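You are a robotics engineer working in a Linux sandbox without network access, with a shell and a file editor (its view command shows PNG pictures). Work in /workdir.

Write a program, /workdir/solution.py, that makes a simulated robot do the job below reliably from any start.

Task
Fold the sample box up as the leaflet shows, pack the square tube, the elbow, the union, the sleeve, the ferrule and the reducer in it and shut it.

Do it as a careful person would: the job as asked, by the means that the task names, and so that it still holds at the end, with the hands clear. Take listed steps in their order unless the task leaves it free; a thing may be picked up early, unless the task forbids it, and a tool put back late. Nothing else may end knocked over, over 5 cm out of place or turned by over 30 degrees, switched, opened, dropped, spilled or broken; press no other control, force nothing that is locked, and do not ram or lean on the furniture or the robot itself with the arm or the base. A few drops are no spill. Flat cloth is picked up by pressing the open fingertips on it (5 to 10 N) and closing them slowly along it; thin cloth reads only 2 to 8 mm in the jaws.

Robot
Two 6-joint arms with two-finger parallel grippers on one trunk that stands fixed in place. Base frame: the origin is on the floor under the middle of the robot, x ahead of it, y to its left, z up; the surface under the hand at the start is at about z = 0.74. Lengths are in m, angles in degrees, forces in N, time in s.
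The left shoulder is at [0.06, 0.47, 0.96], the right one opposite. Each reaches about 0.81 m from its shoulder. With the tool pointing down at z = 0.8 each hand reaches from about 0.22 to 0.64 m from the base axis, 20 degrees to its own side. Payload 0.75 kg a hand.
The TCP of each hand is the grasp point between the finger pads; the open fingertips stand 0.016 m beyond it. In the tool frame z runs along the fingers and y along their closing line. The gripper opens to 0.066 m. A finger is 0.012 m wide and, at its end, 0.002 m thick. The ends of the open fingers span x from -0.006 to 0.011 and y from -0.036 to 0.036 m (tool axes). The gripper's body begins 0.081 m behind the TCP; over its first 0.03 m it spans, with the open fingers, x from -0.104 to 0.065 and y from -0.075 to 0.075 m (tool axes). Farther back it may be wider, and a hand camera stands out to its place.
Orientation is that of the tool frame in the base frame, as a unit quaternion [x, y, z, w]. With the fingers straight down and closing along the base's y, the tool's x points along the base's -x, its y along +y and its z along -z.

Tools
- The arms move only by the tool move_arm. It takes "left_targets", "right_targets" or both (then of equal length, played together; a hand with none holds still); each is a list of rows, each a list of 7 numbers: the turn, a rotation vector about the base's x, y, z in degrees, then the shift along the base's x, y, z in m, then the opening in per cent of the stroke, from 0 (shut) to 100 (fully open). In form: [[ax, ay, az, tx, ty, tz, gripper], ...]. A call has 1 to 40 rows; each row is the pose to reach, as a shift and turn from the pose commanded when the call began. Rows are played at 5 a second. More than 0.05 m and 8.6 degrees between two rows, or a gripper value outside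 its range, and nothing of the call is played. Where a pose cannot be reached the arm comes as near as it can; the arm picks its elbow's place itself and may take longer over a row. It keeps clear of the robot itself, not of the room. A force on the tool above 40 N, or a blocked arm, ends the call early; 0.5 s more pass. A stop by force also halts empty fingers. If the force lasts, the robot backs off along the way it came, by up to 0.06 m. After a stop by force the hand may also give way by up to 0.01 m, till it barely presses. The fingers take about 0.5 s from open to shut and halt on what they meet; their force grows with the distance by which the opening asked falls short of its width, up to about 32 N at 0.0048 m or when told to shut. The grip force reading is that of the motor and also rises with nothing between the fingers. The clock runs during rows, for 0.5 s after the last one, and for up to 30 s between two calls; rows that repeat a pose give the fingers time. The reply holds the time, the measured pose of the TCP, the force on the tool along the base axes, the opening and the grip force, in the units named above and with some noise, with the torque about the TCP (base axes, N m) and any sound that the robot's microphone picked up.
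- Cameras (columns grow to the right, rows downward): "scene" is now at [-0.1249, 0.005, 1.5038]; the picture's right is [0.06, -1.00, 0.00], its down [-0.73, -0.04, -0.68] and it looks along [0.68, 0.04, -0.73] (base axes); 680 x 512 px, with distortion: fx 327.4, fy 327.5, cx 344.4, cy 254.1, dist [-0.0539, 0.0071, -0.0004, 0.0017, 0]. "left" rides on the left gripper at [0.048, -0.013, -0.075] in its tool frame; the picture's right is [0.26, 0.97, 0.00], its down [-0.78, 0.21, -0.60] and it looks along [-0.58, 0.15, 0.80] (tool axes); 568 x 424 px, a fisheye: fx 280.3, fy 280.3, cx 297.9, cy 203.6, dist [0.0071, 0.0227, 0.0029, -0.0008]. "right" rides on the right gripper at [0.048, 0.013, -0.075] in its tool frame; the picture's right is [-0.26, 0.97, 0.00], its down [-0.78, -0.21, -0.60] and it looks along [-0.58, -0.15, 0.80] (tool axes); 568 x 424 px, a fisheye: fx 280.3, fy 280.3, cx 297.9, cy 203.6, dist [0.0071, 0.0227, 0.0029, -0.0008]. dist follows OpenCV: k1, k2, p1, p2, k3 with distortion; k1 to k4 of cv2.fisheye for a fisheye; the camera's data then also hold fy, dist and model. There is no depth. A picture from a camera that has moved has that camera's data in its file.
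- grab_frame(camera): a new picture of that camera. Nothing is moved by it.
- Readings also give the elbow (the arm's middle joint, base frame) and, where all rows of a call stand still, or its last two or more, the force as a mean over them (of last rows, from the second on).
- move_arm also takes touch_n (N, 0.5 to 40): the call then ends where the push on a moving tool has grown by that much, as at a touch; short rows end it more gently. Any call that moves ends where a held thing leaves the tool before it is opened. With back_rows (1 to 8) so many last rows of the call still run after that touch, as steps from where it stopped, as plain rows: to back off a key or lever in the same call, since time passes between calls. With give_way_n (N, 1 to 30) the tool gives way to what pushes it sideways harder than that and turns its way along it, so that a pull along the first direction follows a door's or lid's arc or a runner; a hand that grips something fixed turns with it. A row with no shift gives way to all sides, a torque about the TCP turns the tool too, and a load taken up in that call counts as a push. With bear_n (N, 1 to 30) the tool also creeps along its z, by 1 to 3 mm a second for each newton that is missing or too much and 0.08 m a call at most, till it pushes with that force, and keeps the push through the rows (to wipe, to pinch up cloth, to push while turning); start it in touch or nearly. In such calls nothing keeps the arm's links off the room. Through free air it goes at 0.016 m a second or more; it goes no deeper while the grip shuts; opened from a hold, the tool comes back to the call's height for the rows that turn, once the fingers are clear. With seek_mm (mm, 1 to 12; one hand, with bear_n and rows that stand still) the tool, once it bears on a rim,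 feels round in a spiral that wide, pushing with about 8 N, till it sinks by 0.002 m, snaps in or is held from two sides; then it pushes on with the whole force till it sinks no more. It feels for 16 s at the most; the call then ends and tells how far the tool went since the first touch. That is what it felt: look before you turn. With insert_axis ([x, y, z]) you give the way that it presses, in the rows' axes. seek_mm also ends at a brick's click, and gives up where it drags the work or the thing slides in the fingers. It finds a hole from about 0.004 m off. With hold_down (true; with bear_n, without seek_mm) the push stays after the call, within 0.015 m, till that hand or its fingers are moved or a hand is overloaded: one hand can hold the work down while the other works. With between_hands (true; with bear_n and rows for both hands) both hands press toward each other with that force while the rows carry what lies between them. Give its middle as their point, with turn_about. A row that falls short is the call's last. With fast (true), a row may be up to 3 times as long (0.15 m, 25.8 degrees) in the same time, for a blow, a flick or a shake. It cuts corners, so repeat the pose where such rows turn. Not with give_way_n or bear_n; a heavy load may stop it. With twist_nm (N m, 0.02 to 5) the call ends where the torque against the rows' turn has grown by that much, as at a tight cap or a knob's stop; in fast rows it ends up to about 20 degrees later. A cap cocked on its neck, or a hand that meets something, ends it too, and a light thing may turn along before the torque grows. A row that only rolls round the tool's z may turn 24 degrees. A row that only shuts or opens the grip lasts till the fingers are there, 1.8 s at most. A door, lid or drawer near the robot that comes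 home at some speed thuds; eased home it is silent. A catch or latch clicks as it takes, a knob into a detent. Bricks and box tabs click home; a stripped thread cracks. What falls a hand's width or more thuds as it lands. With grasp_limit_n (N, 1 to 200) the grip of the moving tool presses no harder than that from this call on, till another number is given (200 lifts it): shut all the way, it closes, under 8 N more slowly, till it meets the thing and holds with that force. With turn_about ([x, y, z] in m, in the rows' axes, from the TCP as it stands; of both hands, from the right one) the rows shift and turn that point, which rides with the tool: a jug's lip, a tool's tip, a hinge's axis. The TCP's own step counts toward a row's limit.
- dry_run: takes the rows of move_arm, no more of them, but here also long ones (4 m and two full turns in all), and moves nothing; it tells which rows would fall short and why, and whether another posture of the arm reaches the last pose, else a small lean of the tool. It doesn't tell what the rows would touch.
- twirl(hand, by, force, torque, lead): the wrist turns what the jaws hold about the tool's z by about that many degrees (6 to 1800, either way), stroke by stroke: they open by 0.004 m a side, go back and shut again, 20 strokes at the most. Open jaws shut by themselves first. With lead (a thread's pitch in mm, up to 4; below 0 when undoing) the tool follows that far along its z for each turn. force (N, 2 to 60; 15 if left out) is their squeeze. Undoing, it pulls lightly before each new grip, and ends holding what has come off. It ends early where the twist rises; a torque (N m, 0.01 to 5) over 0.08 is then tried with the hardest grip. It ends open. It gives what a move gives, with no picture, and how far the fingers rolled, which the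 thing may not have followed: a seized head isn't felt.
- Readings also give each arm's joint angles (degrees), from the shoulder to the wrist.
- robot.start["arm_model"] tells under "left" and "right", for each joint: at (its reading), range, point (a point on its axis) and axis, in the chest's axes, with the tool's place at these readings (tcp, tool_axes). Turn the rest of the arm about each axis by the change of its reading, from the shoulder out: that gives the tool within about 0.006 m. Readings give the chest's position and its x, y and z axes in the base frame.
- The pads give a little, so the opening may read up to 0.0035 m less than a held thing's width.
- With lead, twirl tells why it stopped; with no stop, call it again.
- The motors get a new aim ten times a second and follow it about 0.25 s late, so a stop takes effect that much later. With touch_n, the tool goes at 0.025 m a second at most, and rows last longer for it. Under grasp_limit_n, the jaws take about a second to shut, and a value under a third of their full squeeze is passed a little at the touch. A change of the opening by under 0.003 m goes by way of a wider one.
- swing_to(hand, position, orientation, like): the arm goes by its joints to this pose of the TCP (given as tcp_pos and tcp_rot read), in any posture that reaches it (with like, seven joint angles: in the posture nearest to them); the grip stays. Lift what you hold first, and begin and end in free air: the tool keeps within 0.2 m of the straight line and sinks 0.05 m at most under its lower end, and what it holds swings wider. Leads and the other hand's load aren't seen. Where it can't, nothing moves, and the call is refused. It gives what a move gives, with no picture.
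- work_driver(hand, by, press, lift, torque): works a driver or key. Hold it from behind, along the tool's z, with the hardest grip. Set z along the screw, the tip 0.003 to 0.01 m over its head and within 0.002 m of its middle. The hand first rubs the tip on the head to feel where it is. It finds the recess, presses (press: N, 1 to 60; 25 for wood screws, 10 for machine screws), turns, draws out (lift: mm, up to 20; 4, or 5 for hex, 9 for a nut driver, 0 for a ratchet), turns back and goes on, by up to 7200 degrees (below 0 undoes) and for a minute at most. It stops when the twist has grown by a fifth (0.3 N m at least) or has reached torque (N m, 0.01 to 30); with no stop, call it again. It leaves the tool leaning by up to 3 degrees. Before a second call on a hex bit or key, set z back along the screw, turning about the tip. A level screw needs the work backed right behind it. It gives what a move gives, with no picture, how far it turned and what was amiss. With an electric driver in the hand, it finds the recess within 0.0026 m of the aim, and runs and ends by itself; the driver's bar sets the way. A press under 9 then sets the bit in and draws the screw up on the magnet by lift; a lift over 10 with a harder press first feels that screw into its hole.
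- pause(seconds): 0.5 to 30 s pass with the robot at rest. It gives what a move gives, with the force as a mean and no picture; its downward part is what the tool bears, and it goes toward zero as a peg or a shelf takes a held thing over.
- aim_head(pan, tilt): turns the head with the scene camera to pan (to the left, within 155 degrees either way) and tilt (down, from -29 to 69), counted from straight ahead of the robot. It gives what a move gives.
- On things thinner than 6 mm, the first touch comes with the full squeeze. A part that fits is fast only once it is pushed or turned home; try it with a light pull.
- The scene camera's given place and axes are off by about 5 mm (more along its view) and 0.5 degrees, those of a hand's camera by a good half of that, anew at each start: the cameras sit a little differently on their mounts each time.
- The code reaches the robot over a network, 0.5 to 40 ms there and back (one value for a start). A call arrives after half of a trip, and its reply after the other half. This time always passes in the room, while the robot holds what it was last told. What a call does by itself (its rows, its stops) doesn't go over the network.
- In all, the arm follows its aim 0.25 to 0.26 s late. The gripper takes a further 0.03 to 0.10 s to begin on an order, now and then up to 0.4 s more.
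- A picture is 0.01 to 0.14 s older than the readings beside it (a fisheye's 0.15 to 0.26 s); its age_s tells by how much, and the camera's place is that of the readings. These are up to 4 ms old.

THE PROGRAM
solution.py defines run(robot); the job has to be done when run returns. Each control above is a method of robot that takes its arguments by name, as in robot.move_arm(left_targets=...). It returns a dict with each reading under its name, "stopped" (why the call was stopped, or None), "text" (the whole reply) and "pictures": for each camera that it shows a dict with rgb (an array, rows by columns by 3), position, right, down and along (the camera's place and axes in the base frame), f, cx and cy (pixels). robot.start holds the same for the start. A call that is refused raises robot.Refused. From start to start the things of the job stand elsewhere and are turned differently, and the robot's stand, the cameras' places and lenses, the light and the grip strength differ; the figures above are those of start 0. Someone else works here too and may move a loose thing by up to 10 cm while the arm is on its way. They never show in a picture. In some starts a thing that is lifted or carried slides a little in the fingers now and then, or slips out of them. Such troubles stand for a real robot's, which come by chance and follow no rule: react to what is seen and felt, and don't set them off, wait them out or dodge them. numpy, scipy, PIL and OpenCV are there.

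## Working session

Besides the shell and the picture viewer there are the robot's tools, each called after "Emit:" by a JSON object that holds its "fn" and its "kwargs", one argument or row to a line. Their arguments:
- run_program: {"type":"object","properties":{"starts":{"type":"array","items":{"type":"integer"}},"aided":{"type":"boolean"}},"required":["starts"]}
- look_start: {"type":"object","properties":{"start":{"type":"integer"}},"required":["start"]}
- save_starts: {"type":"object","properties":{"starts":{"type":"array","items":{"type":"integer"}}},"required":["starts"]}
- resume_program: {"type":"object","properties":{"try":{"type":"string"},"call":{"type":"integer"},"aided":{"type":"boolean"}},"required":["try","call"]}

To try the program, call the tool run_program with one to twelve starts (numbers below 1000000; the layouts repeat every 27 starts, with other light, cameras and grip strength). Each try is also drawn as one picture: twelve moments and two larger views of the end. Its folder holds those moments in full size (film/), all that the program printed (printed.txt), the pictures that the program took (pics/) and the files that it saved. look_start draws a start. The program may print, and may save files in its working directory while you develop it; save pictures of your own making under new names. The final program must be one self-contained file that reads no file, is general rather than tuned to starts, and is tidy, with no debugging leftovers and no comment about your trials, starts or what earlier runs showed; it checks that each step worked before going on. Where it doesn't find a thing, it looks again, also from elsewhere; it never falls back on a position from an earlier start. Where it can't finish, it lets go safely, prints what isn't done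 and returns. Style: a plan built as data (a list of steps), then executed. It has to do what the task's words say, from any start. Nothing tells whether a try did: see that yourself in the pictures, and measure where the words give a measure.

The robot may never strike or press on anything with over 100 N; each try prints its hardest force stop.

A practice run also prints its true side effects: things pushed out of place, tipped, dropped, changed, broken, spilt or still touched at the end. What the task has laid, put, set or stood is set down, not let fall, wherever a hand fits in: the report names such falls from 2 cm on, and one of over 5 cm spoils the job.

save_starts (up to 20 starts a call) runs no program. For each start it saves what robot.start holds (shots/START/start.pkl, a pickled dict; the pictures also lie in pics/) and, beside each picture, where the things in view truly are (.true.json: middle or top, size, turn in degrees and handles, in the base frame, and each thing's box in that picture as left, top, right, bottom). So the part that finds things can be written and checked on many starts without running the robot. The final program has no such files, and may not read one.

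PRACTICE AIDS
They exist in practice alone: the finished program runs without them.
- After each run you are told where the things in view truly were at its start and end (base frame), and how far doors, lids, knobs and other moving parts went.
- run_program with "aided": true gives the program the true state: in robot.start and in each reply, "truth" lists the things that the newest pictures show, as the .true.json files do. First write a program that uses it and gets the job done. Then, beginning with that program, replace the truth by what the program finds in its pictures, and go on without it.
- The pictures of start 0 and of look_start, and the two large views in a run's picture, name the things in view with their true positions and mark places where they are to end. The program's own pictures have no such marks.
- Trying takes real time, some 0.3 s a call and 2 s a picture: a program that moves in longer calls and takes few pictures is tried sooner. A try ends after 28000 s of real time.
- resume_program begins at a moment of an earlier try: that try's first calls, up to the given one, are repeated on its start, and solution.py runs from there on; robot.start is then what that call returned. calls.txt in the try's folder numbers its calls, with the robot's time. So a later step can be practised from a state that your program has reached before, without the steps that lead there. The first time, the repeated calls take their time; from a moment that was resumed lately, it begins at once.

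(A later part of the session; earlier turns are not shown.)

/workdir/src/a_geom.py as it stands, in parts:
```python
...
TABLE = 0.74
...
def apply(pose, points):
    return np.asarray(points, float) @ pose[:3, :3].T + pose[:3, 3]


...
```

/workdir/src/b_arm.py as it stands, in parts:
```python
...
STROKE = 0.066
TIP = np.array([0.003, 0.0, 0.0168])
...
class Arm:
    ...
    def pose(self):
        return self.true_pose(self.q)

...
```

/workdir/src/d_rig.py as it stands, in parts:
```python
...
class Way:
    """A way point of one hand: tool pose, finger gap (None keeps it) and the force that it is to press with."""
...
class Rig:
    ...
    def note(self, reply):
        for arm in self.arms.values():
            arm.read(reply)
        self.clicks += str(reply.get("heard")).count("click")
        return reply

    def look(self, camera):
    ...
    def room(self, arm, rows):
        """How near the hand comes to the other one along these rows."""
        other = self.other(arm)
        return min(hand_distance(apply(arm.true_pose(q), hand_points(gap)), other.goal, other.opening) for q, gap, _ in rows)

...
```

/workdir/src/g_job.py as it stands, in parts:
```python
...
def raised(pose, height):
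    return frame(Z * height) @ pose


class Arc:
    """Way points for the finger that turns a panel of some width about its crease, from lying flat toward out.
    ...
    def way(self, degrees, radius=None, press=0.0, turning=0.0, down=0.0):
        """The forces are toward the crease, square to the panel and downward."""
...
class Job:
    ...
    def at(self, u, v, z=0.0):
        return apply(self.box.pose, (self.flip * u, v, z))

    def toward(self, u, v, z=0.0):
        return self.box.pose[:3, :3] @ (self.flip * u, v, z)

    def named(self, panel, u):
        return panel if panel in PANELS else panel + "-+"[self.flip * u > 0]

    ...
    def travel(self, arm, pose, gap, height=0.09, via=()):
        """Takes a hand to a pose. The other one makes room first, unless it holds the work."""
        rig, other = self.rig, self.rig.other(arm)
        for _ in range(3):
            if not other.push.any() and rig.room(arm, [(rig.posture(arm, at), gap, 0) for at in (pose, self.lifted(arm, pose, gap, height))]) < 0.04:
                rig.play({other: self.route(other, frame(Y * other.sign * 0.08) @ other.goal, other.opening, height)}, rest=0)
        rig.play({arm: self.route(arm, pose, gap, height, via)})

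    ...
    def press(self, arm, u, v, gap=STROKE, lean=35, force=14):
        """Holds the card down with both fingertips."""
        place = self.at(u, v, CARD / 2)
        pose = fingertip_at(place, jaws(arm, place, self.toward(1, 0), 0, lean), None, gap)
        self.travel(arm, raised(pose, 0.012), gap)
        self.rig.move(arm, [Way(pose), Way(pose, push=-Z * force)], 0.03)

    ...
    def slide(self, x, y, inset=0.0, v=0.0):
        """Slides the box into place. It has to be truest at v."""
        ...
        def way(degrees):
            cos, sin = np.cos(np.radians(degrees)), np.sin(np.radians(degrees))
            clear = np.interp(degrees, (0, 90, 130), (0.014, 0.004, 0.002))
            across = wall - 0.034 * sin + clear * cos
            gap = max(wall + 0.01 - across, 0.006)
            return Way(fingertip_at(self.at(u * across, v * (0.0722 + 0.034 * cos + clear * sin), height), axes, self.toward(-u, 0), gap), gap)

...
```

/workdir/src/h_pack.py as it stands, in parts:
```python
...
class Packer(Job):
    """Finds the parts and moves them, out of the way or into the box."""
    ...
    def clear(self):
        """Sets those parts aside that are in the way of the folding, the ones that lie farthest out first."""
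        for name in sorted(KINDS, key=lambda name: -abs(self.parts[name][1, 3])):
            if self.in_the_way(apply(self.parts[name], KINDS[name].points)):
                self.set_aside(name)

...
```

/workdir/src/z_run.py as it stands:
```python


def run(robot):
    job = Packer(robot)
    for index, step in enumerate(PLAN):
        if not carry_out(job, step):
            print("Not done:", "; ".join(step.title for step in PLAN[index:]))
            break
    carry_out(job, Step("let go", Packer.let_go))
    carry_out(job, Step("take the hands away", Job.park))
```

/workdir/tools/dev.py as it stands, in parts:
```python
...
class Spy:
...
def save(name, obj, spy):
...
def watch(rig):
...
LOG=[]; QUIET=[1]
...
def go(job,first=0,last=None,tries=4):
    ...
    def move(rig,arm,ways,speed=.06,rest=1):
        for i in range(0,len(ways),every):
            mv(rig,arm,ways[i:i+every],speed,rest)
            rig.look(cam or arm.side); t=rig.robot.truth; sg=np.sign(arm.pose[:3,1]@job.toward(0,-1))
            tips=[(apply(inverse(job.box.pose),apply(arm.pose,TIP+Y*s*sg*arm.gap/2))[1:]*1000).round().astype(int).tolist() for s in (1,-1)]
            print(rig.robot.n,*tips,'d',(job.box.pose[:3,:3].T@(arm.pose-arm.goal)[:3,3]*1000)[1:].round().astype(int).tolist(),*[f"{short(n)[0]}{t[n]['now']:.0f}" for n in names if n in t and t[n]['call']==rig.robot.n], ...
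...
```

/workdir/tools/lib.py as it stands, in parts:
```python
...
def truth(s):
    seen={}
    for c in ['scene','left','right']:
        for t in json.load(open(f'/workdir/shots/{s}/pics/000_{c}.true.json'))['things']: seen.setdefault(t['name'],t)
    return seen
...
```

```bash
cd /workdir; cat src/f_parts.py tools/dev.py exp/full.py exp/e13.py
```

```text
# ---------------------------------------------------------------- the parts

def ring(centre, axis, radius, corners=24, phase=0.0):
    """The corners of a regular polygon round an axis that is level or upright."""
    first = X if abs(axis[2]) > 0.9 else np.cross(Z, axis)
    angles = np.radians(phase + np.arange(corners) * 360 / corners)[:, None]
    return np.add(centre, radius * (first * np.cos(angles) + np.cross(axis, first) * np.sin(angles)))


def turned(*profile):
    """The rings of an upright round part, from pairs of height and radius."""
    return [ring(Z * height, Z, radius) for height, radius in profile]


def bent_pipe(bend, socket):
    stations = [(-45, -socket), (-45, -socket / 2), *((angle, 0) for angle in range(-45, 46, 15)), (45, socket / 2), (45, socket)]
    return [ring(bend * (Y + heading(angle - 90)) + heading(angle) * more + Z * 0.012, heading(angle), 0.0115, 16)
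            for angle, more in stations]


class Kind:
    """A kind of part. Its frame lies on the table under the place to grip it, with y along the jaws' closing line.

    rings are cross sections that span its shape; after a turn by period it looks the same (0 if it is round).
    The jaws meet its width with the fingertips at height. Each colour of its palette is given like PLAIN's.
    It shows the colour of its mark on each of the marked sets of rings.
    """

    def __init__(self, rings, period, width, height, palette, mark=None, marked=()):
        self.rings, self.period, self.width, self.height, self.palette = rings, period, width, height, palette
        self.points, self.mark, self.marked = np.vstack(rings), mark or palette[0], marked

    def pieces(self, pose):
        """The part as convex pieces, each given by its corners."""
        return [apply(pose, np.vstack(pair)) for pair in zip(self.rings, self.rings[1:])]

    def opening(self, spare):
        return min(self.width + spare, STROKE)

    def yaws(self, step):
        return np.arange(0, self.period or 1, step)


def square(x):
    return ring((x, 0, 0.01), X, 0.0141, 4, 45)


# Colours against the table's: log red/green, log green/blue, log brightness, and how far each may stray.
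PLAIN = [((0, 0, -0.08), (0.05, 0.06, 0.22)), ((0.18, 0.23, -0.15), (0.05, 0.06, 0.4))]
SURE = 0.62
BORE = ((0.03, 0.05, -2.3), (0.2, 0.25, 0.8))
KINDS = {
    "square tube": Kind([square(x) for x in np.linspace(-0.04, 0.04, 17)], 180, 0.02, 0.005,
                        [((0.85, 0.05, -0.7), (0.38, 0.14, 0.7)), ((0, -0.03, 0.25), (0.06, 0.06, 0.3)), ((0, -0.04, -0.6), (0.06, 0.06, 0.35))],
                        None, [np.vstack([square(x), square(x * 0.88)]) for x in (-0.04, 0.04)]),
    "elbow": Kind(bent_pipe(0.027, 0.017), 360, 0.023, 0.004, [((0.5, 0.38, -0.55), (0.14, 0.14, 0.6))]),
    "union": Kind([ring((x, 0, 0.015), X, *((0.0173, 6) if abs(x) < 0.0075 else (0.0105, 16)))
                   for x in (-0.022, -0.015, -0.008, -0.007, 0, 0.007, 0.008, 0.015, 0.022)], 180, 0.034, 0.006,
                  [((0.02, 0.21, -0.5), (0.05, 0.08, 0.6)), ((0, 0.05, 0.45), (0.05, 0.08, 0.2))]),
    "sleeve": Kind(turned((0, 0.0165), (0.01, 0.0165), (0.02, 0.0165)), 0, 0.033, 0.005,
                   [((0.18, 0.45, -0.75), (0.07, 0.15, 0.4)), ((0.1, 0.25, -1.8), (0.1, 0.15, 0.6))]),
    "ferrule": Kind(turned((0, 0.0252), (0.003, 0.0252), (0.0075, 0.0127), (0.0215, 0.0127)), 0, 0.0254, 0.01,
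                    [((0, -0.03, -0.6), (0.05, 0.06, 0.3))], BORE, turned((0.0215, 0.008))),
    "reducer": Kind(turned((0, 0.0212), (0.006, 0.0212), (0.015, 0.0173), (0.024, 0.0134), (0.03, 0.0134)), 0, 0.042, 0.002,
                    [((0, -0.03, -1.4), (0.06, 0.09, 0.3)), ((0, 0, -2.3), (0.15, 0.2, 0.7))]),
}


def find_table(picture):
    """The corners of the table's top as far as the arms work on it: the near right one and the far left one."""
    def edge(first, way, length, beside, otherwise):
        steps = np.arange(0, length, 0.004)
        places = np.array([*first, TABLE]) + steps[:, None] * way + np.linspace(-1, 1, 61)[:, None, None] * beside
        light = picture.sample(picture.light, picture.project(places))
        drops = np.flatnonzero(np.median(light[:, :-2] - light[:, 2:], 0) > 0.12)
        return np.abs(first @ way[:2] + steps[drops[0] + 1]) if len(drops) else otherwise

    return np.array([(edge((0.36, 0), -X, 0.16, 0.5 * Y, 0.22), -edge((0.45, -0.45), -Y, 0.33, 0.12 * X, 0.6)),
                     (0.8, edge((0.45, 0.45), Y, 0.33, 0.12 * X, 0.6))])


class TopView:
    """A square of a picture laid out as seen from above, with its colours taken against those of the table."""

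    def __init__(self, picture, centre, half, cell, height=0.01):
        self.eye, self.cell, self.level = picture.pose[:3, 3], cell, TABLE + height
        steps = np.arange(-int(half / cell), int(half / cell) + 1) * cell
        self.places = np.stack(np.broadcast_arrays(centre[0] + steps[:, None], centre[1] + steps, self.level), -1)
        pixels = picture.project(self.places)
        self.colours = np.stack([picture.sample(layer, pixels) for layer in picture.colours], -1).astype(np.float32)
        self.colours[..., 2] -= cv2.resize(median_filter(cv2.resize(self.colours[..., 2], None, fx=cell / 0.01, fy=cell / 0.01), 13),
                                           self.colours.shape[:2])
        self.edges = edge_field(self.colours * np.float32([2, 2, 1]), 0.05)

    def likeness(self, palette):
        return np.max([np.exp(-0.5 * (((self.colours - colour) / stray) ** 2).sum(-1)) for colour, stray in palette], 0)

    def template(self, kind, pose):
        """The part's area less its surroundings, its marks and the edges that it shows."""
        reach = int(0.058 / self.cell)

        def shadow(pieces):
            mask = np.zeros((2 * reach + 1,) * 2, np.uint8)
            for piece in pieces:
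                sight = piece - self.eye
                spots = (self.eye + sight * ((self.level - self.eye[2]) / sight[:, 2:]) - pose[:3, 3]) / self.cell + reach
                cv2.fillConvexPoly(mask, cv2.convexHull(np.round(spots[:, 1::-1] * 16).astype(np.int32)), 1, shift=4)
            return gaussian_filter(mask.astype(np.float32), 0.8)

        area = shadow(kind.pieces(pose))
        rim = gaussian_filter(area, 0.005 / self.cell) * (1 - area)
        marks = shadow([apply(pose, piece) for piece in kind.marked]) if kind.marked else area
        edges = edge_field(area[..., None], 0.3) + (0 if kind.period else edge_field(shadow([apply(pose, kind.rings[-1])])[..., None], 0.3))
        return np.dstack([0.8 * area / area.sum() - 0.6 * rim / rim.sum(), 0.4 * (len(kind.marked) or 1) * (marks / marks.sum() - rim / rim.sum()),
                          0.6 * edges / np.linalg.norm(edges, axis=2).sum()])

    def match(self, kind, yaws, allowed):
        """The score and pose of the best fit of a part, among these turns and the allowed places."""
        image = np.dstack([self.likeness(kind.palette) - self.likeness(PLAIN), self.likeness([kind.mark]), self.edges]).astype(np.float32)
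        middle, best = self.places[len(image) // 2, len(image) // 2] * (1, 1, 0) + Z * TABLE, (-np.inf, None)
        for yaw in yaws:
            template = self.template(kind, frame(middle) @ turn(Z, yaw)).astype(np.float32)
            scores = cv2.matchTemplate(cv2.copyMakeBorder(image, *[len(template) // 2] * 4, cv2.BORDER_REPLICATE), template, cv2.TM_CCORR)
            scores = np.where(allowed, scores, -9)
            spot = np.unravel_index(scores.argmax(), scores.shape)
            if scores[spot] > best[0]:
                best = (scores[spot], frame([*self.places[spot][:2], TABLE]) @ turn(Z, yaw))
        return best

    def within(self, place, distance):
        return np.linalg.norm(self.places[..., :2] - place[:2], axis=2) < distance


def edge_field(image, soft):
    """Strength (up to 1) and doubled direction of the edges in an image of several layers."""
    down, right = np.gradient(image, axis=(0, 1))
    return np.stack([(down * down - right * right).sum(-1), 2 * (down * right).sum(-1)], -1) / (
        (down * down + right * right).sum(-1, keepdims=True) + soft ** 2)


def refine_part(picture, kind, pose, distance):
    """Fits a part closely within some distance of a pose. Gives the score and the pose."""
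    fine = 0.0008 if picture.fisheye else 0.0015
    for cell, span, yaws in ((0.002, distance, kind.yaws(15)), (fine, 0.008, np.linspace(-12, 12, 9) if kind.period else [0])):
        view = TopView(picture, pose[:3, 3], span + 0.07, cell)
        score, pose = view.match(kind, np.add(yaws, bearing(pose[:3, 0])), view.within(pose[:3, 3], span))
    return score, pose


def search_table(picture, names, table):
    """Looks for parts all over the table. Gives what it sees as score, pose and name."""
    sights = []
    for view in (TopView(picture, (0.5, y), 0.4, 0.003) for y in (-0.36, 0.36)):
        for name in names:
            allowed = ((view.places[..., :2] > table[0] + 0.008) & (view.places[..., :2] < table[1] - 0.008)).all(2)
            for _ in range(2):
                score, pose = view.match(KINDS[name], KINDS[name].yaws(30), allowed)
                allowed = allowed & ~view.within(pose[:3, 3], 0.04)
                if score > 0.25:
                    sights.append((*refine_part(picture, KINDS[name], pose, 0.012), name))
    return sights


def best_sights(sights):
    """The pose of each part that was seen for sure, no two of them in one place."""
    found = {}
    for score, pose, name in sorted(sights, key=lambda sight: -sight[0]):
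        if score > SURE and name not in found and all(apart(pose, other)[0] > 0.028 for other in found.values()):
            found[name] = pose
    return found


class Ground:
    """For a few levels over the table, maps of the distance to the nearest thing that is higher than that."""

    LEVELS, CELL, LOW = np.array([0.003, 0.01, 0.018, 0.026, 0.034]), 0.002, np.array([0.0, -0.8])

    def __init__(self, pieces):
        heights = np.zeros((500, 800), np.float32)
        for piece in sorted(pieces, key=lambda piece: piece[:, 2].max()):
            outline = cv2.convexHull(np.round((piece[:, :2] - self.LOW)[:, ::-1] / self.CELL * 16).astype(np.int32))
            cv2.fillConvexPoly(heights, outline, float(piece[:, 2].max() - TABLE), shift=4)
        self.maps = np.array([cv2.distanceTransform(np.uint8(heights <= level), cv2.DIST_L2, 5) for level in self.LEVELS])

    def room(self, points):
        """How far each set of points keeps from all that stands here. Points above the box's walls are free."""
        cells = np.clip(np.round((points[..., :2] - self.LOW) / self.CELL).astype(int), 0, np.array(self.maps.shape[1:]) - 1)
        height = points[..., 2] - TABLE
        level = np.maximum(np.searchsorted(self.LEVELS, height - 0.002) - 1, 0)
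        return np.where(height < 0.058, self.maps[level, cells[..., 0], cells[..., 1]] * self.CELL, 1).min(-1)

# ---- development helpers
import pickle, os, sys, time
from PIL import Image, ImageDraw
np.set_printoptions(precision=1, suppress=True, linewidth=200)
class Spy:
    def __init__(s, robot):
        s.r = robot; s.start = robot.start; s.Refused = robot.Refused; s.n = 0; s.truth = {}; s.log = []; s.pics = []; s.t = 0
    def __getattr__(s, name):
        if name.startswith('__'): raise AttributeError(name)
        def call(**k):
            s.n += 1
            r = getattr(s.r, name)(**k)
            s.t = r.get('time', s.t)
            for t in r.get('truth', []) or []: s.truth[t['name'].replace('sample box ', '')] = dict(t, call=s.n)
            known = ('stops so far','time','left_','right_','chest','head pan','left joints allow','right joints allow')
            extra = [l for l in r['text'].splitlines() if not l.startswith(known)] if name != 'grab_frame' else []
            new={k:v for k,v in r.items() if k not in s.start and 'joints allow' not in k and 'stop' not in k and k not in ('truth','left_mean force','right_mean force','pictures','heard','taken')}
            if new: print('   new',s.n,str(new)[:200])
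            if extra or r['stopped']: print(f'  [{s.n} {name}]', ' '.join(extra).replace('; the commanded pose is now the measured one','').replace('(the readings are from after the stop)','')[:200])
            s.log.append((s.n, name, k, {a: b for a, b in r.items() if a not in ('pictures', 'text')}))
            return r
        return call
    def tr(s):
        b = s.truth.get('sample box', {})
        return f"box {b.get('centre')} {b.get('yaw')} t{b.get('tilt')} " + ' '.join(f"{n}={t['now']:.0f}" for n, t in sorted(s.truth.items()) if 'now' in t and t['call'] >= s.n - 3 and abs(t['now']) > .5)
def save(name, obj, spy):
    rig = obj if isinstance(obj, Rig) else obj.rig
    r = rig.robot; rig.robot = None
    def plain(o, top=False):
        if isinstance(o, np.ndarray): return o
        if isinstance(o, Arm) and not top: return ('__arm__', o.side)
        if isinstance(o, Rig): return ('__obj__', 'Rig', {k: {s: plain(a, True) for s, a in v.items()} if k == 'arms' else plain(v) for k, v in o.__dict__.items()})
        if type(o).__module__ == Rig.__module__ and not callable(o): return ('__obj__', type(o).__name__, {k: plain(v) for k, v in o.__dict__.items()})
        if isinstance(o, dict): return {k: plain(v) for k, v in o.items()}
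        if isinstance(o, list): return [plain(v) for v in o]
        return o
    pickle.dump((plain(obj), spy.n), open(f'{name}.pkl', 'wb')); rig.robot = r
def load(path, spy=None):
    def back(o):
        if isinstance(o, tuple) and len(o) == 3 and isinstance(o[0], str) and o[0] == '__obj__':
            x = object.__new__(globals()[{'Job':'Packer'}.get(o[1],o[1])]); x.__dict__.update({k: back(v) for k, v in o[2].items()}); return x
        if isinstance(o, dict): return {k: back(v) for k, v in o.items()}
        if isinstance(o, list): return [back(v) for v in o]
        return o
    o, n = pickle.load(open(path, 'rb')); o = back(o)
    (o if isinstance(o, Rig) else o.rig).robot = spy
    for k, v in o.__dict__.items():
        if isinstance(v, tuple) and len(v) == 2 and isinstance(v[0], str) and v[0] == '__arm__': o.__dict__[k] = o.rig.arms[v[1]]
    if spy: spy.n = n
    (o if isinstance(o, Rig) else o.rig).__dict__.setdefault('clicks',0)
    for a in (o if isinstance(o, Rig) else o.rig).arms.values(): a.__dict__.setdefault('lost',False); a.__dict__.setdefault('aim',a.q)
    if spy and os.path.basename(os.getcwd())!='workdir':
        rig=o if isinstance(o, Rig) else o.rig
        for a in rig.arms.values(): rig.command(a,a.order,a.q)
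    return o
def overlay(pic, box, name, crop=None, scale=2):
    im = Image.fromarray(pic.rgb).resize((pic.rgb.shape[1] * scale, pic.rgb.shape[0] * scale), Image.BICUBIC); d = ImageDraw.Draw(im)
    if box is not None:
        m = match_edges(pic, box, 2); fr = np.array(list(box.frames().values()))[m[0]]
        for u, v in (pic.project(np.einsum('nij,nj->ni', fr[:, :3, :3], m[1]) + fr[:, :3, 3]) + .5) * scale - .5: d.ellipse([u - .7, v - .7, u + .7, v + .7], fill=(0, 255, 255))
    if pic.fisheye: im = im.rotate(180)
    elif box is not None:
        u, v = pic.project(apply(box.pose, [0, .04, .03])) * scale; im = im.crop((u - 150 * scale, v - 112 * scale, u + 150 * scale, v + 112 * scale))
    im.save(name)
def watch(rig):
    from scipy.spatial import cKDTree
    play=Rig.play
    def checked(self,tracks,rest=1,**k):
        for a,rows in tracks.items():
            o=[b for b in self.arms.values() if b is not a][0]; w=[]
            q=np.degrees([r[0]+a.offsets for r in rows])
            P=[apply(a.true_pose(r[0]),hand_points(r[1])) for r in rows]
            if np.abs(q[:,4]).min()<10 or q[:,4].min()<0: w.append(f'q5 {q[:,4].min():.0f}..{q[:,4].max():.0f} q4 {q[:,3].min():.0f}..{q[:,3].max():.0f}')
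            if o not in tracks:
                d=self.room(a,rows)
                if d<.012: w.append(f'hands {d:.3f}')
            P=np.vstack(P); d=np.hypot(np.maximum(P[:,0]-.17,0),np.maximum(P[:,2]-.83,0)).min()
            if d<.017: w.append(f'plate {d:.3f}')
            if w and not QUIET: print('   !',self.robot.n+1,a.side,w,[f.name for f in __import__('traceback').extract_stack()[-4:-1]])
        return play(self,tracks,rest,**k)
    Rig.play=checked
def short(n): return n.replace('right ','R').replace('left ','L').replace(' wall','').replace('wall ','').replace('lid ','').replace('front ear','fe').replace('back ear','be')
def mine(n): return short({'+':'right ','-':'left '}.get(n[-1],'')+n.rstrip('+-'))
def report(job,tag):
    spy=job.rig.robot; b=spy.truth.get('sample box',{}); T=job.box.pose
    tr={short(n):t['now'] for n,t in spy.truth.items() if 'now' in t and t['call']>=spy.n-2}
    s=' '.join(f"{mine(n)} {a:.0f}/{tr[mine(n)]:.0f}" if mine(n) in tr else f"{mine(n)} {a:.0f}" for n,a in job.box.angles.items() if (abs(a)>3 or abs(tr.get(mine(n),0))>3) and (mine(n) not in MUTE or abs(a-tr.get(mine(n),a))>6))
    print(f"{spy.n} {tag}: box {T[0,3]*1000:.0f} {T[1,3]*1000:.0f} {bearing(T[:3,0]):.1f}"+(f" / {b['centre'][0]*1000:.0f} {b['centre'][1]*1000:.0f} {b['yaw']:.0f} t{b['tilt']}" if b else '')+' | '+s)
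MUTE=set(); LEAST=[3]
def probe(job,tag,cams=('scene','left','right')):
    for c in cams: job.rig.look(c)
    spy=job.rig.robot; b=spy.truth.get('sample box',{})
    print(f"{spy.n} ~{tag}",*[round(c*1000) for c in b.get('centre',[])[:2]],b.get('yaw'),f"t{b.get('tilt')}",' '.join(f"{short(n)} {t['now']:.{int(LEAST[0]<1)}f}" for n,t in spy.truth.items() if 'now' in t and t['call']>spy.n-len(cams) and abs(t["now"])>LEAST[0] and short(n) not in MUTE),*[f"{a.side[0]} d{((a.pose-a.goal)[:3,3]*1000).round().astype(int).tolist()} F{a.force.round().astype(int).tolist()} g{a.gap*1000:.0f}" for a in job.rig.arms.values() if a.side[0] not in MUTE])
Job.probe=probe
LOG=[]; QUIET=[1]
def say(job,s): LOG.append(s)
Job.say=say; Job.lifts=LOG
def seen(job,pics,box,share,folds):
    spy=job.rig.robot; tr={short(n):t['now'] for n,t in spy.truth.items() if 'now' in t and t['call']>spy.n-3}
    V=(dict(n=spy.n,pics=[pack_pic(p) for p in pics],guess=(job.box.pose,dict(job.box.angles)),fit=(box.pose,dict(box.angles)),truth={n:tr[mine(n)] for n in box.angles if mine(n) in tr},folds=folds,box=spy.truth.get('sample box'),hands=[(a.pose,a.gap) for a in job.rig.arms.values()]))
    pickle.dump(V,open(f'view{spy.n:03d}.pkl','wb'))
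    b=spy.truth.get('sample box'); T=box.pose; s=f'[{spy.n} {share:.2f}'
    if b and b['call']>spy.n-3:
        e=np.hypot(*(T[:2,3]-b['centre'][:2]))*1000; a=wrap(bearing(T[:3,0])-b['yaw'])
        if e>9 or abs(a)>2.5 or b['tilt']>1: s+=f' ERR {e:.0f}mm {a:.0f}deg t{b["tilt"]}'
    m=apart(T,job.box.pose)
    if m[0]>.015 or m[1]>5: s+=f' moved {m[0]*1000:.0f} {m[1]:.0f}'
    for n,a in box.angles.items():
        t=V['truth'].get(n)
        if n in folds or (t is not None and (abs(t-a)>7 and n not in ('top','inner') or abs(t-LAST.get(n,0))>8)): s+=f' {mine(n)} {a:.0f}'+(f'/{t:.0f}' if t is not None else '')
    LAST.update(V['truth']); LOG.append(s+']')
LAST={}
Job.seen=seen
def perr(job,n,pose):
    t=job.rig.robot.truth.get(n)
    if not t: return ''
    d=true_pose(n,t); per=KINDS[n].period; e=np.hypot(*(d-pose)[:2,3])*1000; a=(bearing((inverse(d)@pose)[:3,0])+per/2)%per-per/2 if per else 0
    return f'e{e:.0f}'+(f'/{a:.0f}' if abs(a)>6 else '')+(f' tilt{t["tilt"]:.0f}' if t['tilt']>8 else '')+(' old' if job.rig.robot.n-t['call']>3 else '')
def surveyed(job,sights):
    f=best_sights(sights); LOG.append(f'<{job.rig.robot.n} '+' '.join(f"{n[:3]} {max([s for s,p,m in sights if m==n and (n not in f or p is f[n])]+[0]):.2f} "+(perr(job,n,f[n]) if n in f else 'MISS') for n in KINDS)+'>')
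def sighted(job,n,pic,score,pose,before):
    spy=job.rig.robot; pickle.dump(dict(pic=pack_pic(pic),name=n,pose=pose,before=before,truth=dict(spy.truth),box=(job.box.pose,job.box.angles)),open(f'part{spy.n:03d}.pkl','wb'))
    LOG.append(f'({spy.n} {n[:3]} {score:.2f} d{apart(pose,before)[0]*1000:.0f} {perr(job,n,pose)})')
Job.surveyed=surveyed; Job.sighted=sighted
ATTEMPT=Step.attempt
def go(job,first=0,last=None,tries=4):
    global TRIES; TRIES=tries
    spy=job.rig.robot; att=ATTEMPT
    def attempt(step,job,again):
        try: att(step,job,again)
        finally: print(PLAN.index(step) if step in PLAN else '',spy.n,' '.join(LOG)); LOG.clear()
    Step.attempt=attempt
    for i in range(first,len(PLAN) if last is None else last):
        if not carry_out(job,PLAN[i]): print('NOT DONE',PLAN[i].title); return False
        save(f's{i}_{spy.n}',job,spy)
    print('DONE t',spy.t); return True

def joints(job,a):
    g=a.solve(a.goal,a.q)[0]; c=a.invert(a.order,a.q)[0]
    print('     q',np.degrees(a.q).round().astype(int).tolist(),'q-goal',np.degrees(a.q-g).round(1).tolist(),'q-cmd',np.degrees(a.q-c).round(1).tolist(),'way',a.way.astype(int).tolist())

def pack_pic(p): return dict(png=cv2.imencode('.png',np.ascontiguousarray(p.rgb))[1].tobytes(),pose=p.pose,focal=p.focal,centre=p.centre,dist=p.dist,fisheye=p.fisheye)

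def true_pose(n,t):
    c=np.array(t['centre']); P=frame((c[0],c[1],TABLE))@turn(Z,t['yaw'])
    if n=='elbow': P=P@turn(Z,45)@frame((0,-.0105,0))
    return P
def part_report(job,n):
    t=job.rig.robot.truth[n]; d=inverse(job.parts[n])@true_pose(n,t)
    print('   ',n,'planned',(apply(inverse(job.box.pose),job.parts[n][:3,3])[:2]*1000).round(),round(bearing(job.parts[n][:3,0])),'true-planned',(true_pose(n,t)-job.parts[n])[:2,3]*1000,round(bearing(d[:3,0])) if KINDS[n].period else '','z',t['centre'][2],'tilt',t['tilt'],'age',job.rig.robot.n-t['call'])
def stepwise(job,every=1,names=('front wall','wall top','inner wall'),cam=None):
    mv=Rig.move; last=['']
    def move(rig,arm,ways,speed=.06,rest=1):
        for i in range(0,len(ways),every):
            mv(rig,arm,ways[i:i+every],speed,rest)
            rig.look(cam or arm.side); t=rig.robot.truth; sg=np.sign(arm.pose[:3,1]@job.toward(0,-1))
            tips=[(apply(inverse(job.box.pose),apply(arm.pose,TIP+Y*s*sg*arm.gap/2))[1:]*1000).round().astype(int).tolist() for s in (1,-1)]
            print(rig.robot.n,*tips,'d',(job.box.pose[:3,:3].T@(arm.pose-arm.goal)[:3,3]*1000)[1:].round().astype(int).tolist(),*[f"{short(n)[0]}{t[n]['now']:.0f}" for n in names if n in t and t[n]['call']==rig.robot.n],'c'*rig.clicks,file=open('steps.txt','a'))
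    Rig.move=move
    return lambda: setattr(Rig,'move',mv)

def run(robot):
    spy=Spy(robot); job=Packer(spy); watch(job.rig)
    go(job,tries=2)

def run(robot):
    spy=Spy(robot); job=Packer(spy); watch(job.rig); rig=job.rig
    if not go(job,0,3,tries=2): return
    job.slide(0.413,0,0.179,-0.052); LOG.clear(); save('a',job,spy); print('saved',spy.n)
    u=-1; name={'side+':'right side','side-':'left side'}[job.named('side',u)]; arm=job.front
    job.press(job.rear,-0.025*u,0.0,0.045,38,18)
    def ang():
        rig.look(arm.side); t=spy.truth.get(name); return t['now'] if t and t['call']==spy.n else np.nan
    first=True
    for tilt,end,force,down,speed in ((6,6,5,5,.01),(6,6,8,5,.01),(6,6,5,5,.04),(0,0,5,5,.04),(-8,-8,5,5,.04),(0,-12,5,5,.04),(15,15,5,5,.04),(6,6,5,14,.04),(0,10,5,14,.04),(-8,-8,8,5,.04),(6,6,3,5,.04),(25,25,5,5,.04)):
        arc=Arc(arm,job.at(0.101*u,-0.052),job.toward(u,0),0.0543,0,(tilt,tilt,tilt)); arc2=Arc(arm,arc.hinge,arc.out,0.0543,0,(end,end,end))
        def beyond(ways,speed=0.01,rest=1):
            rig.move(arm,ways,speed,rest); return (arm.goal-arm.pose)[:3,3]@arc.out
        above=raised(arc.way(0,arc.width+0.01).pose,0.008)
        if first: job.travel(arm,above,STROKE); first=False
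        edge=arc.width
        rig.move(arm,[Way(above),arc.way(0,edge+0.01,down=down)],0.03)
        for _ in range(2): edge-=beyond([arc.way(0,edge,force+1.5,down=down)],rest=2)
        a0=ang()
        b=beyond([arc.way(0,edge,force+.5,down=2.5),arc.way(0,edge,force),arc.way(2,edge,force),arc2.way(12,edge,force+1,1)],speed,0)
        z=apply(arm.pose,TIP+Y*np.sign(arm.pose[:3,1]@arc.out)*STROKE/2)[2]-TABLE
        A=[ang()]
        for _ in range(3): rig.note(spy.pause(seconds=1)); A.append(ang())
        print((tilt,end,force,down,speed),f'edge {edge*1000:.0f} a0 {a0:.1f} b {b*1000:.0f} z {z*1000:.0f}',np.array(A),f'b {(arm.goal-arm.pose)[:3,3]@arc.out*1000:.0f}')
        rig.move(arm,[arc2.way(12,edge+0.012),Way(above)],0.05,rest=0)
```

```bash
cd /workdir; cat runs/064_start12/printed.txt | cut -c1-200 | head -40; cat tools/lib.py tools/ed.py tools/build.py; ls runs/064_start12 runs/063_start7 | head -120
```

```text
0 27 
1 29 <29 squ 0.83 e8 elb 1.20 e3 uni 1.03 e6 sle 1.13 e5 fer 1.12 e3 red 1.39 e3>
2 47 (31 red 1.05 d3 e1) gap 40.7 gap 40.7 (38 red 1.47 d2 e1) (40 fer 1.00 d3 e2) gap 24.2 gap 24.2 (47 fer 1.05 d4 e2)
DONE t 85.7
saved 54
(6, 6, 5, 5, 0.01) edge 51 a0 0.0 b 17 z 12 [0.6 0.6 0.6 0.6] b 22
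(6, 6, 8, 5, 0.01) edge 44 a0 0.8 b 6 z 3 [4.5 5.2 5.9 6.5] b 8
(6, 6, 5, 5, 0.04) edge 36 a0 0.1 b -0 z 3 [2.5 0.6 0.6 0.6] b 21
(0, 0, 5, 5, 0.04) edge 36 a0 0.0 b 0 z 5 [3.2 1.  1.  1. ] b 23
  [111 move_arm] stopped in row 5 (left hand): the force on the tool passed its limit at 40 N 
Traceback (most recent call last):
  File "solution.py", line 1930, in run
    for _ in range(2): edge-=beyond([arc.way(0,edge,force+1.5,down=down)],rest=2)
                             ~~~~~~^^^^^^^^^^^^^^^^^^^^^^^^^^^^^^^^^^^^^^^^^^^^^^
  File "solution.py", line 1925, in beyond
    rig.move(arm,ways,speed,rest); return (arm.goal-arm.pose)[:3,3]@arc.out
    ~~~~~~~~^^^^^^^^^^^^^^^^^^^^^
  File "solution.py", line 684, in move
    self.play({arm: self.trace(arm, ways, speed)}, rest)
    ~~~~~~~~~^^^^^^^^^^^^^^^^^^^^^^^^^^^^^^^^^^^^^^^^^^^
  File "solution.py", line 1831, in checked
    return play(self,tracks,rest,**k)
  File "solution.py", line 652, in play
    orders = orders[self.send(orders):]
                    ~~~~~~~~~^^^^^^^^
  File "solution.py", line 680, in send
    raise Halted(stop if reply["stopped"] else "a pose was out of reach")
<run_path>.Halted: stopped in row 5 (left hand): the force on the tool passed its limit at 40 N (the readings are from after the stop); the commanded pose is now the measured one
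import glob,pickle,json,os,sys
from PIL import Image,ImageDraw
for f in sorted(glob.glob('/workdir/src/[a-y]_*.py')): exec(compile(open(f).read(),f,'exec'))
np.set_printoptions(precision=4,suppress=True,linewidth=200)
def loadpic(png):
    d=json.load(open(png[:-4]+'.json')); d['rgb']=np.array(Image.open(png).convert('RGB')); return Picture(d)
def truth(s):
    seen={}
    for c in ['scene','left','right']:
        for t in json.load(open(f'/workdir/shots/{s}/pics/000_{c}.true.json'))['things']: seen.setdefault(t['name'],t)
    return seen
def unpack_pic(d):
    rgb=cv2.imdecode(np.frombuffer(d['png'],np.uint8),1); P=d['pose']
    p=Picture(dict(rgb=rgb,right=P[:3,0],down=P[:3,1],along=P[:3,2],position=P[:3,3],f=d['focal'][0],fy=d['focal'][1],cx=d['centre'][0],cy=d['centre'][1],dist=d['dist'],model='fisheye' if d['fisheye'] else None))
    dark = p.light < np.percentile(p.light, 90) - 0.95
    dark &= p.warmth < np.median(p.warmth[dark]) + 0.3
    p.hidden = cv2.dilate(cv2.morphologyEx(dark.astype(np.float32), cv2.MORPH_OPEN, np.ones((4, 4))), np.ones((5, 5)))
    return p
def true_pose(n,t):
    c=np.array(t['centre']); P=frame((c[0],c[1],TABLE))@turn(Z,t['yaw'])
    if n=='elbow': P=P@turn(Z,45)@frame((0,-.0105,0))
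    return P
def sub(path,pairs):
    s=open(path).read()
    for a,b in pairs:
        assert a in s,(path,a)
        s=s.replace(a,b)
    open(path,'w').write(s)
def between(path,a,b,new):
    s=open(path).read(); i=s.index(a); j=s.index(b,i+1) if b else len(s); open(path,'w').write(s[:i]+new+s[j:])
import glob,sys
s=''.join(open(f).read() for f in sorted(glob.glob('/workdir/src/[a-y]_*.py')))
if len(sys.argv)>1:
    s+=open('/workdir/tools/dev.py').read()+open(sys.argv[1]).read()
else: s+=open('/workdir/src/z_run.py').read()
open('/workdir/solution.py','w').write(s); compile(s,'solution.py','exec')
runs/063_start7:
calls.txt
film
film.png
part031.pkl
part038.pkl
part040.pkl
part047.pkl
part049.pkl
part056.pkl
part560.pkl
part567.pkl
part575.pkl
part582.pkl
part590.pkl
part597.pkl
pics
printed.txt
s0_27.pkl
s10_288.pkl
s11_351.pkl
s12_382.pkl
s13_495.pkl
s14_528.pkl
s15_556.pkl
s16_558.pkl
s17_573.pkl
s18_588.pkl
s1_29.pkl
s2_56.pkl
s3_92.pkl
s4_148.pkl
s5_165.pkl
s6_175.pkl
s7_185.pkl
s8_195.pkl
s9_259.pkl
solution.py
steps.txt
view062.pkl
view068.pkl
view092.pkl
view098.pkl
view104.pkl
view148.pkl
view154.pkl
view165.pkl
view175.pkl
view185.pkl
view195.pkl
view259.pkl
view288.pkl
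view294.pkl
view351.pkl
view357.pkl
view382.pkl
view388.pkl
view455.pkl
view461.pkl
view495.pkl
view501.pkl
view528.pkl
view534.pkl
view540.pkl
view556.pkl
view571.pkl
view586.pkl
view601.pkl

runs/064_start12:
a.pkl
calls.txt
film
film.png
part031.pkl
part038.pkl
part040.pkl
part047.pkl
pics
printed.txt
s0_27.pkl
s1_29.pkl
s2_47.pkl
solution.py
view053.pkl
```

```bash
cd /workdir; for r in 061_start0 061_start19 061_start2 061_start7 062_start0 062_start2 062_start7 063_start0 063_start2 063_start7; do echo == $r; grep -E '^(3|4|9|12|13|14) ' runs/$r/printed.txt | sed -E 's/\[[^]]*\]//g' | cut -c1-100; done
```

```text
== 061_start0
3 119      48 49+ 
4 169   52 52 50 51+ 
9 269 52+ 
== 061_start19
3 116    45 46+ 
4 146   52+ 
9 260 51 52+ 
== 061_start2
3 83   46 46+ 
4 151   53 52 51 52 52 47 46 45
4 173   
9 271 53+ 
== 061_start7
3 92   48 48+ 
4 136   53 53 52+ 
9 234 51+ 
== 062_start0
3 119      48 49+ 
4 162   52 52 52+ 
9 233 53 54+ 
== 062_start2
3 83   47 47+ 
4 144   53 53 52 48 46 30 41 35
4 159  
9 223 52+ 
== 062_start7
3 97   48 48 47+ 
4 133   54 54+ 
9 199 52+ 
== 063_start0
3 119      49 48+ 
4 156   52 52+ 
9 245 51 50+
9 251 
== 063_start2
3 83   47 47+ 
4 147   53 53 51 52 47 46 46 46
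4 202   49 48 45 42 32 25 41 32
== 063_start7
3 92   48 49+ 
4 148   53 53 51 51 51+ 
9 253 52 52 51+
9 259 
12 382  40 43+ 
13 450  47 46 46 45 45 44 44 44
13 495   46 47 46+ 
14 528  43 44+ 
```

```bash
cd /workdir; cat > exp/e14.py <<'EOF'

def run(robot):
    spy=Spy(robot); job=Packer(spy); watch(job.rig); rig=job.rig
    if not go(job,0,3,tries=2): return
    job.slide(0.413,0,0.179,-0.052); LOG.clear(); save('a',job,spy); print('saved',spy.n)
    u=-1; name={'side+':'right side','side-':'left side'}[job.named('side',u)]; arm=job.front; pin=job.rear
    job.press(pin,-0.03*u,0.0,0.045,38,22)
    rig.move(pin,[Way(pin.goal,push=-Z*22+job.toward(u,0)*4)])
    def ang():
        rig.look(arm.side); t=spy.truth.get(name); return t['now'] if t and t['call']==spy.n else np.nan
    first=True; edge=0.0543; p0=pin.pose
    V=[(6,6,5,.04),(6,6,8,.04),(6,6,11,.04),(0,0,8,.04),(0,-12,8,.04),(-8,-8,8,.04),(15,15,8,.04),(6,6,8,.1),(6,6,5,.1),(0,-12,5,.04),(6,6,8,.015),(0,0,11,.04),(6,6,8,.04),(0,-12,11,.04)]
    for tilt,end,force,speed in V:
        arc=Arc(arm,job.at(0.101*u,-0.012),job.toward(u,0),0.0543,0,(tilt,tilt,tilt)); arc2=Arc(arm,arc.hinge,arc.out,0.0543,0,(end,end,end))
        def beyond(ways,speed=0.01,rest=1):
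            rig.move(arm,ways,speed,rest); return (arm.goal-arm.pose)[:3,3]@arc.out
        above=raised(arc.way(0,edge+0.01).pose,0.008)
        if first: job.travel(arm,above,STROKE); first=False; print('room',rig.room(arm,[(arm.q,STROKE,0)]))
        try:
            rig.move(arm,[Way(above),arc.way(0,edge+0.01,down=5)],0.03)
            for _ in range(2): edge-=beyond([arc.way(0,edge,force,down=5)],rest=2)
            a0=ang()
            b=beyond([arc.way(0,edge,force,down=1),arc2.way(15,edge,force,1.5)],speed,2)
            z=apply(arm.pose,TIP+Y*np.sign(arm.pose[:3,1]@arc.out)*STROKE/2)[2]-TABLE
            A=[ang()]
            rig.note(spy.pause(seconds=1.5)); A.append(ang())
            B=spy.truth['sample box']
            print((tilt,end,force,speed),f'edge {edge*1000:.0f} a0 {a0:.1f} b {b*1000:.0f} z {z*1000:.0f}',np.array(A),f'pin {(pin.pose-p0)[:3,3]@arc.out*1000:.1f}',B['centre'][:2],B['yaw'],arm.force)
            rig.move(arm,[Way(raised(arm.pose,0.004)),arc2.way(15,edge+0.014),Way(above)],0.05,rest=0)
        except Trouble as t:
            print(t); break
EOF
python3 tools/build.py exp/e14.py
```

```text
(no output)
```

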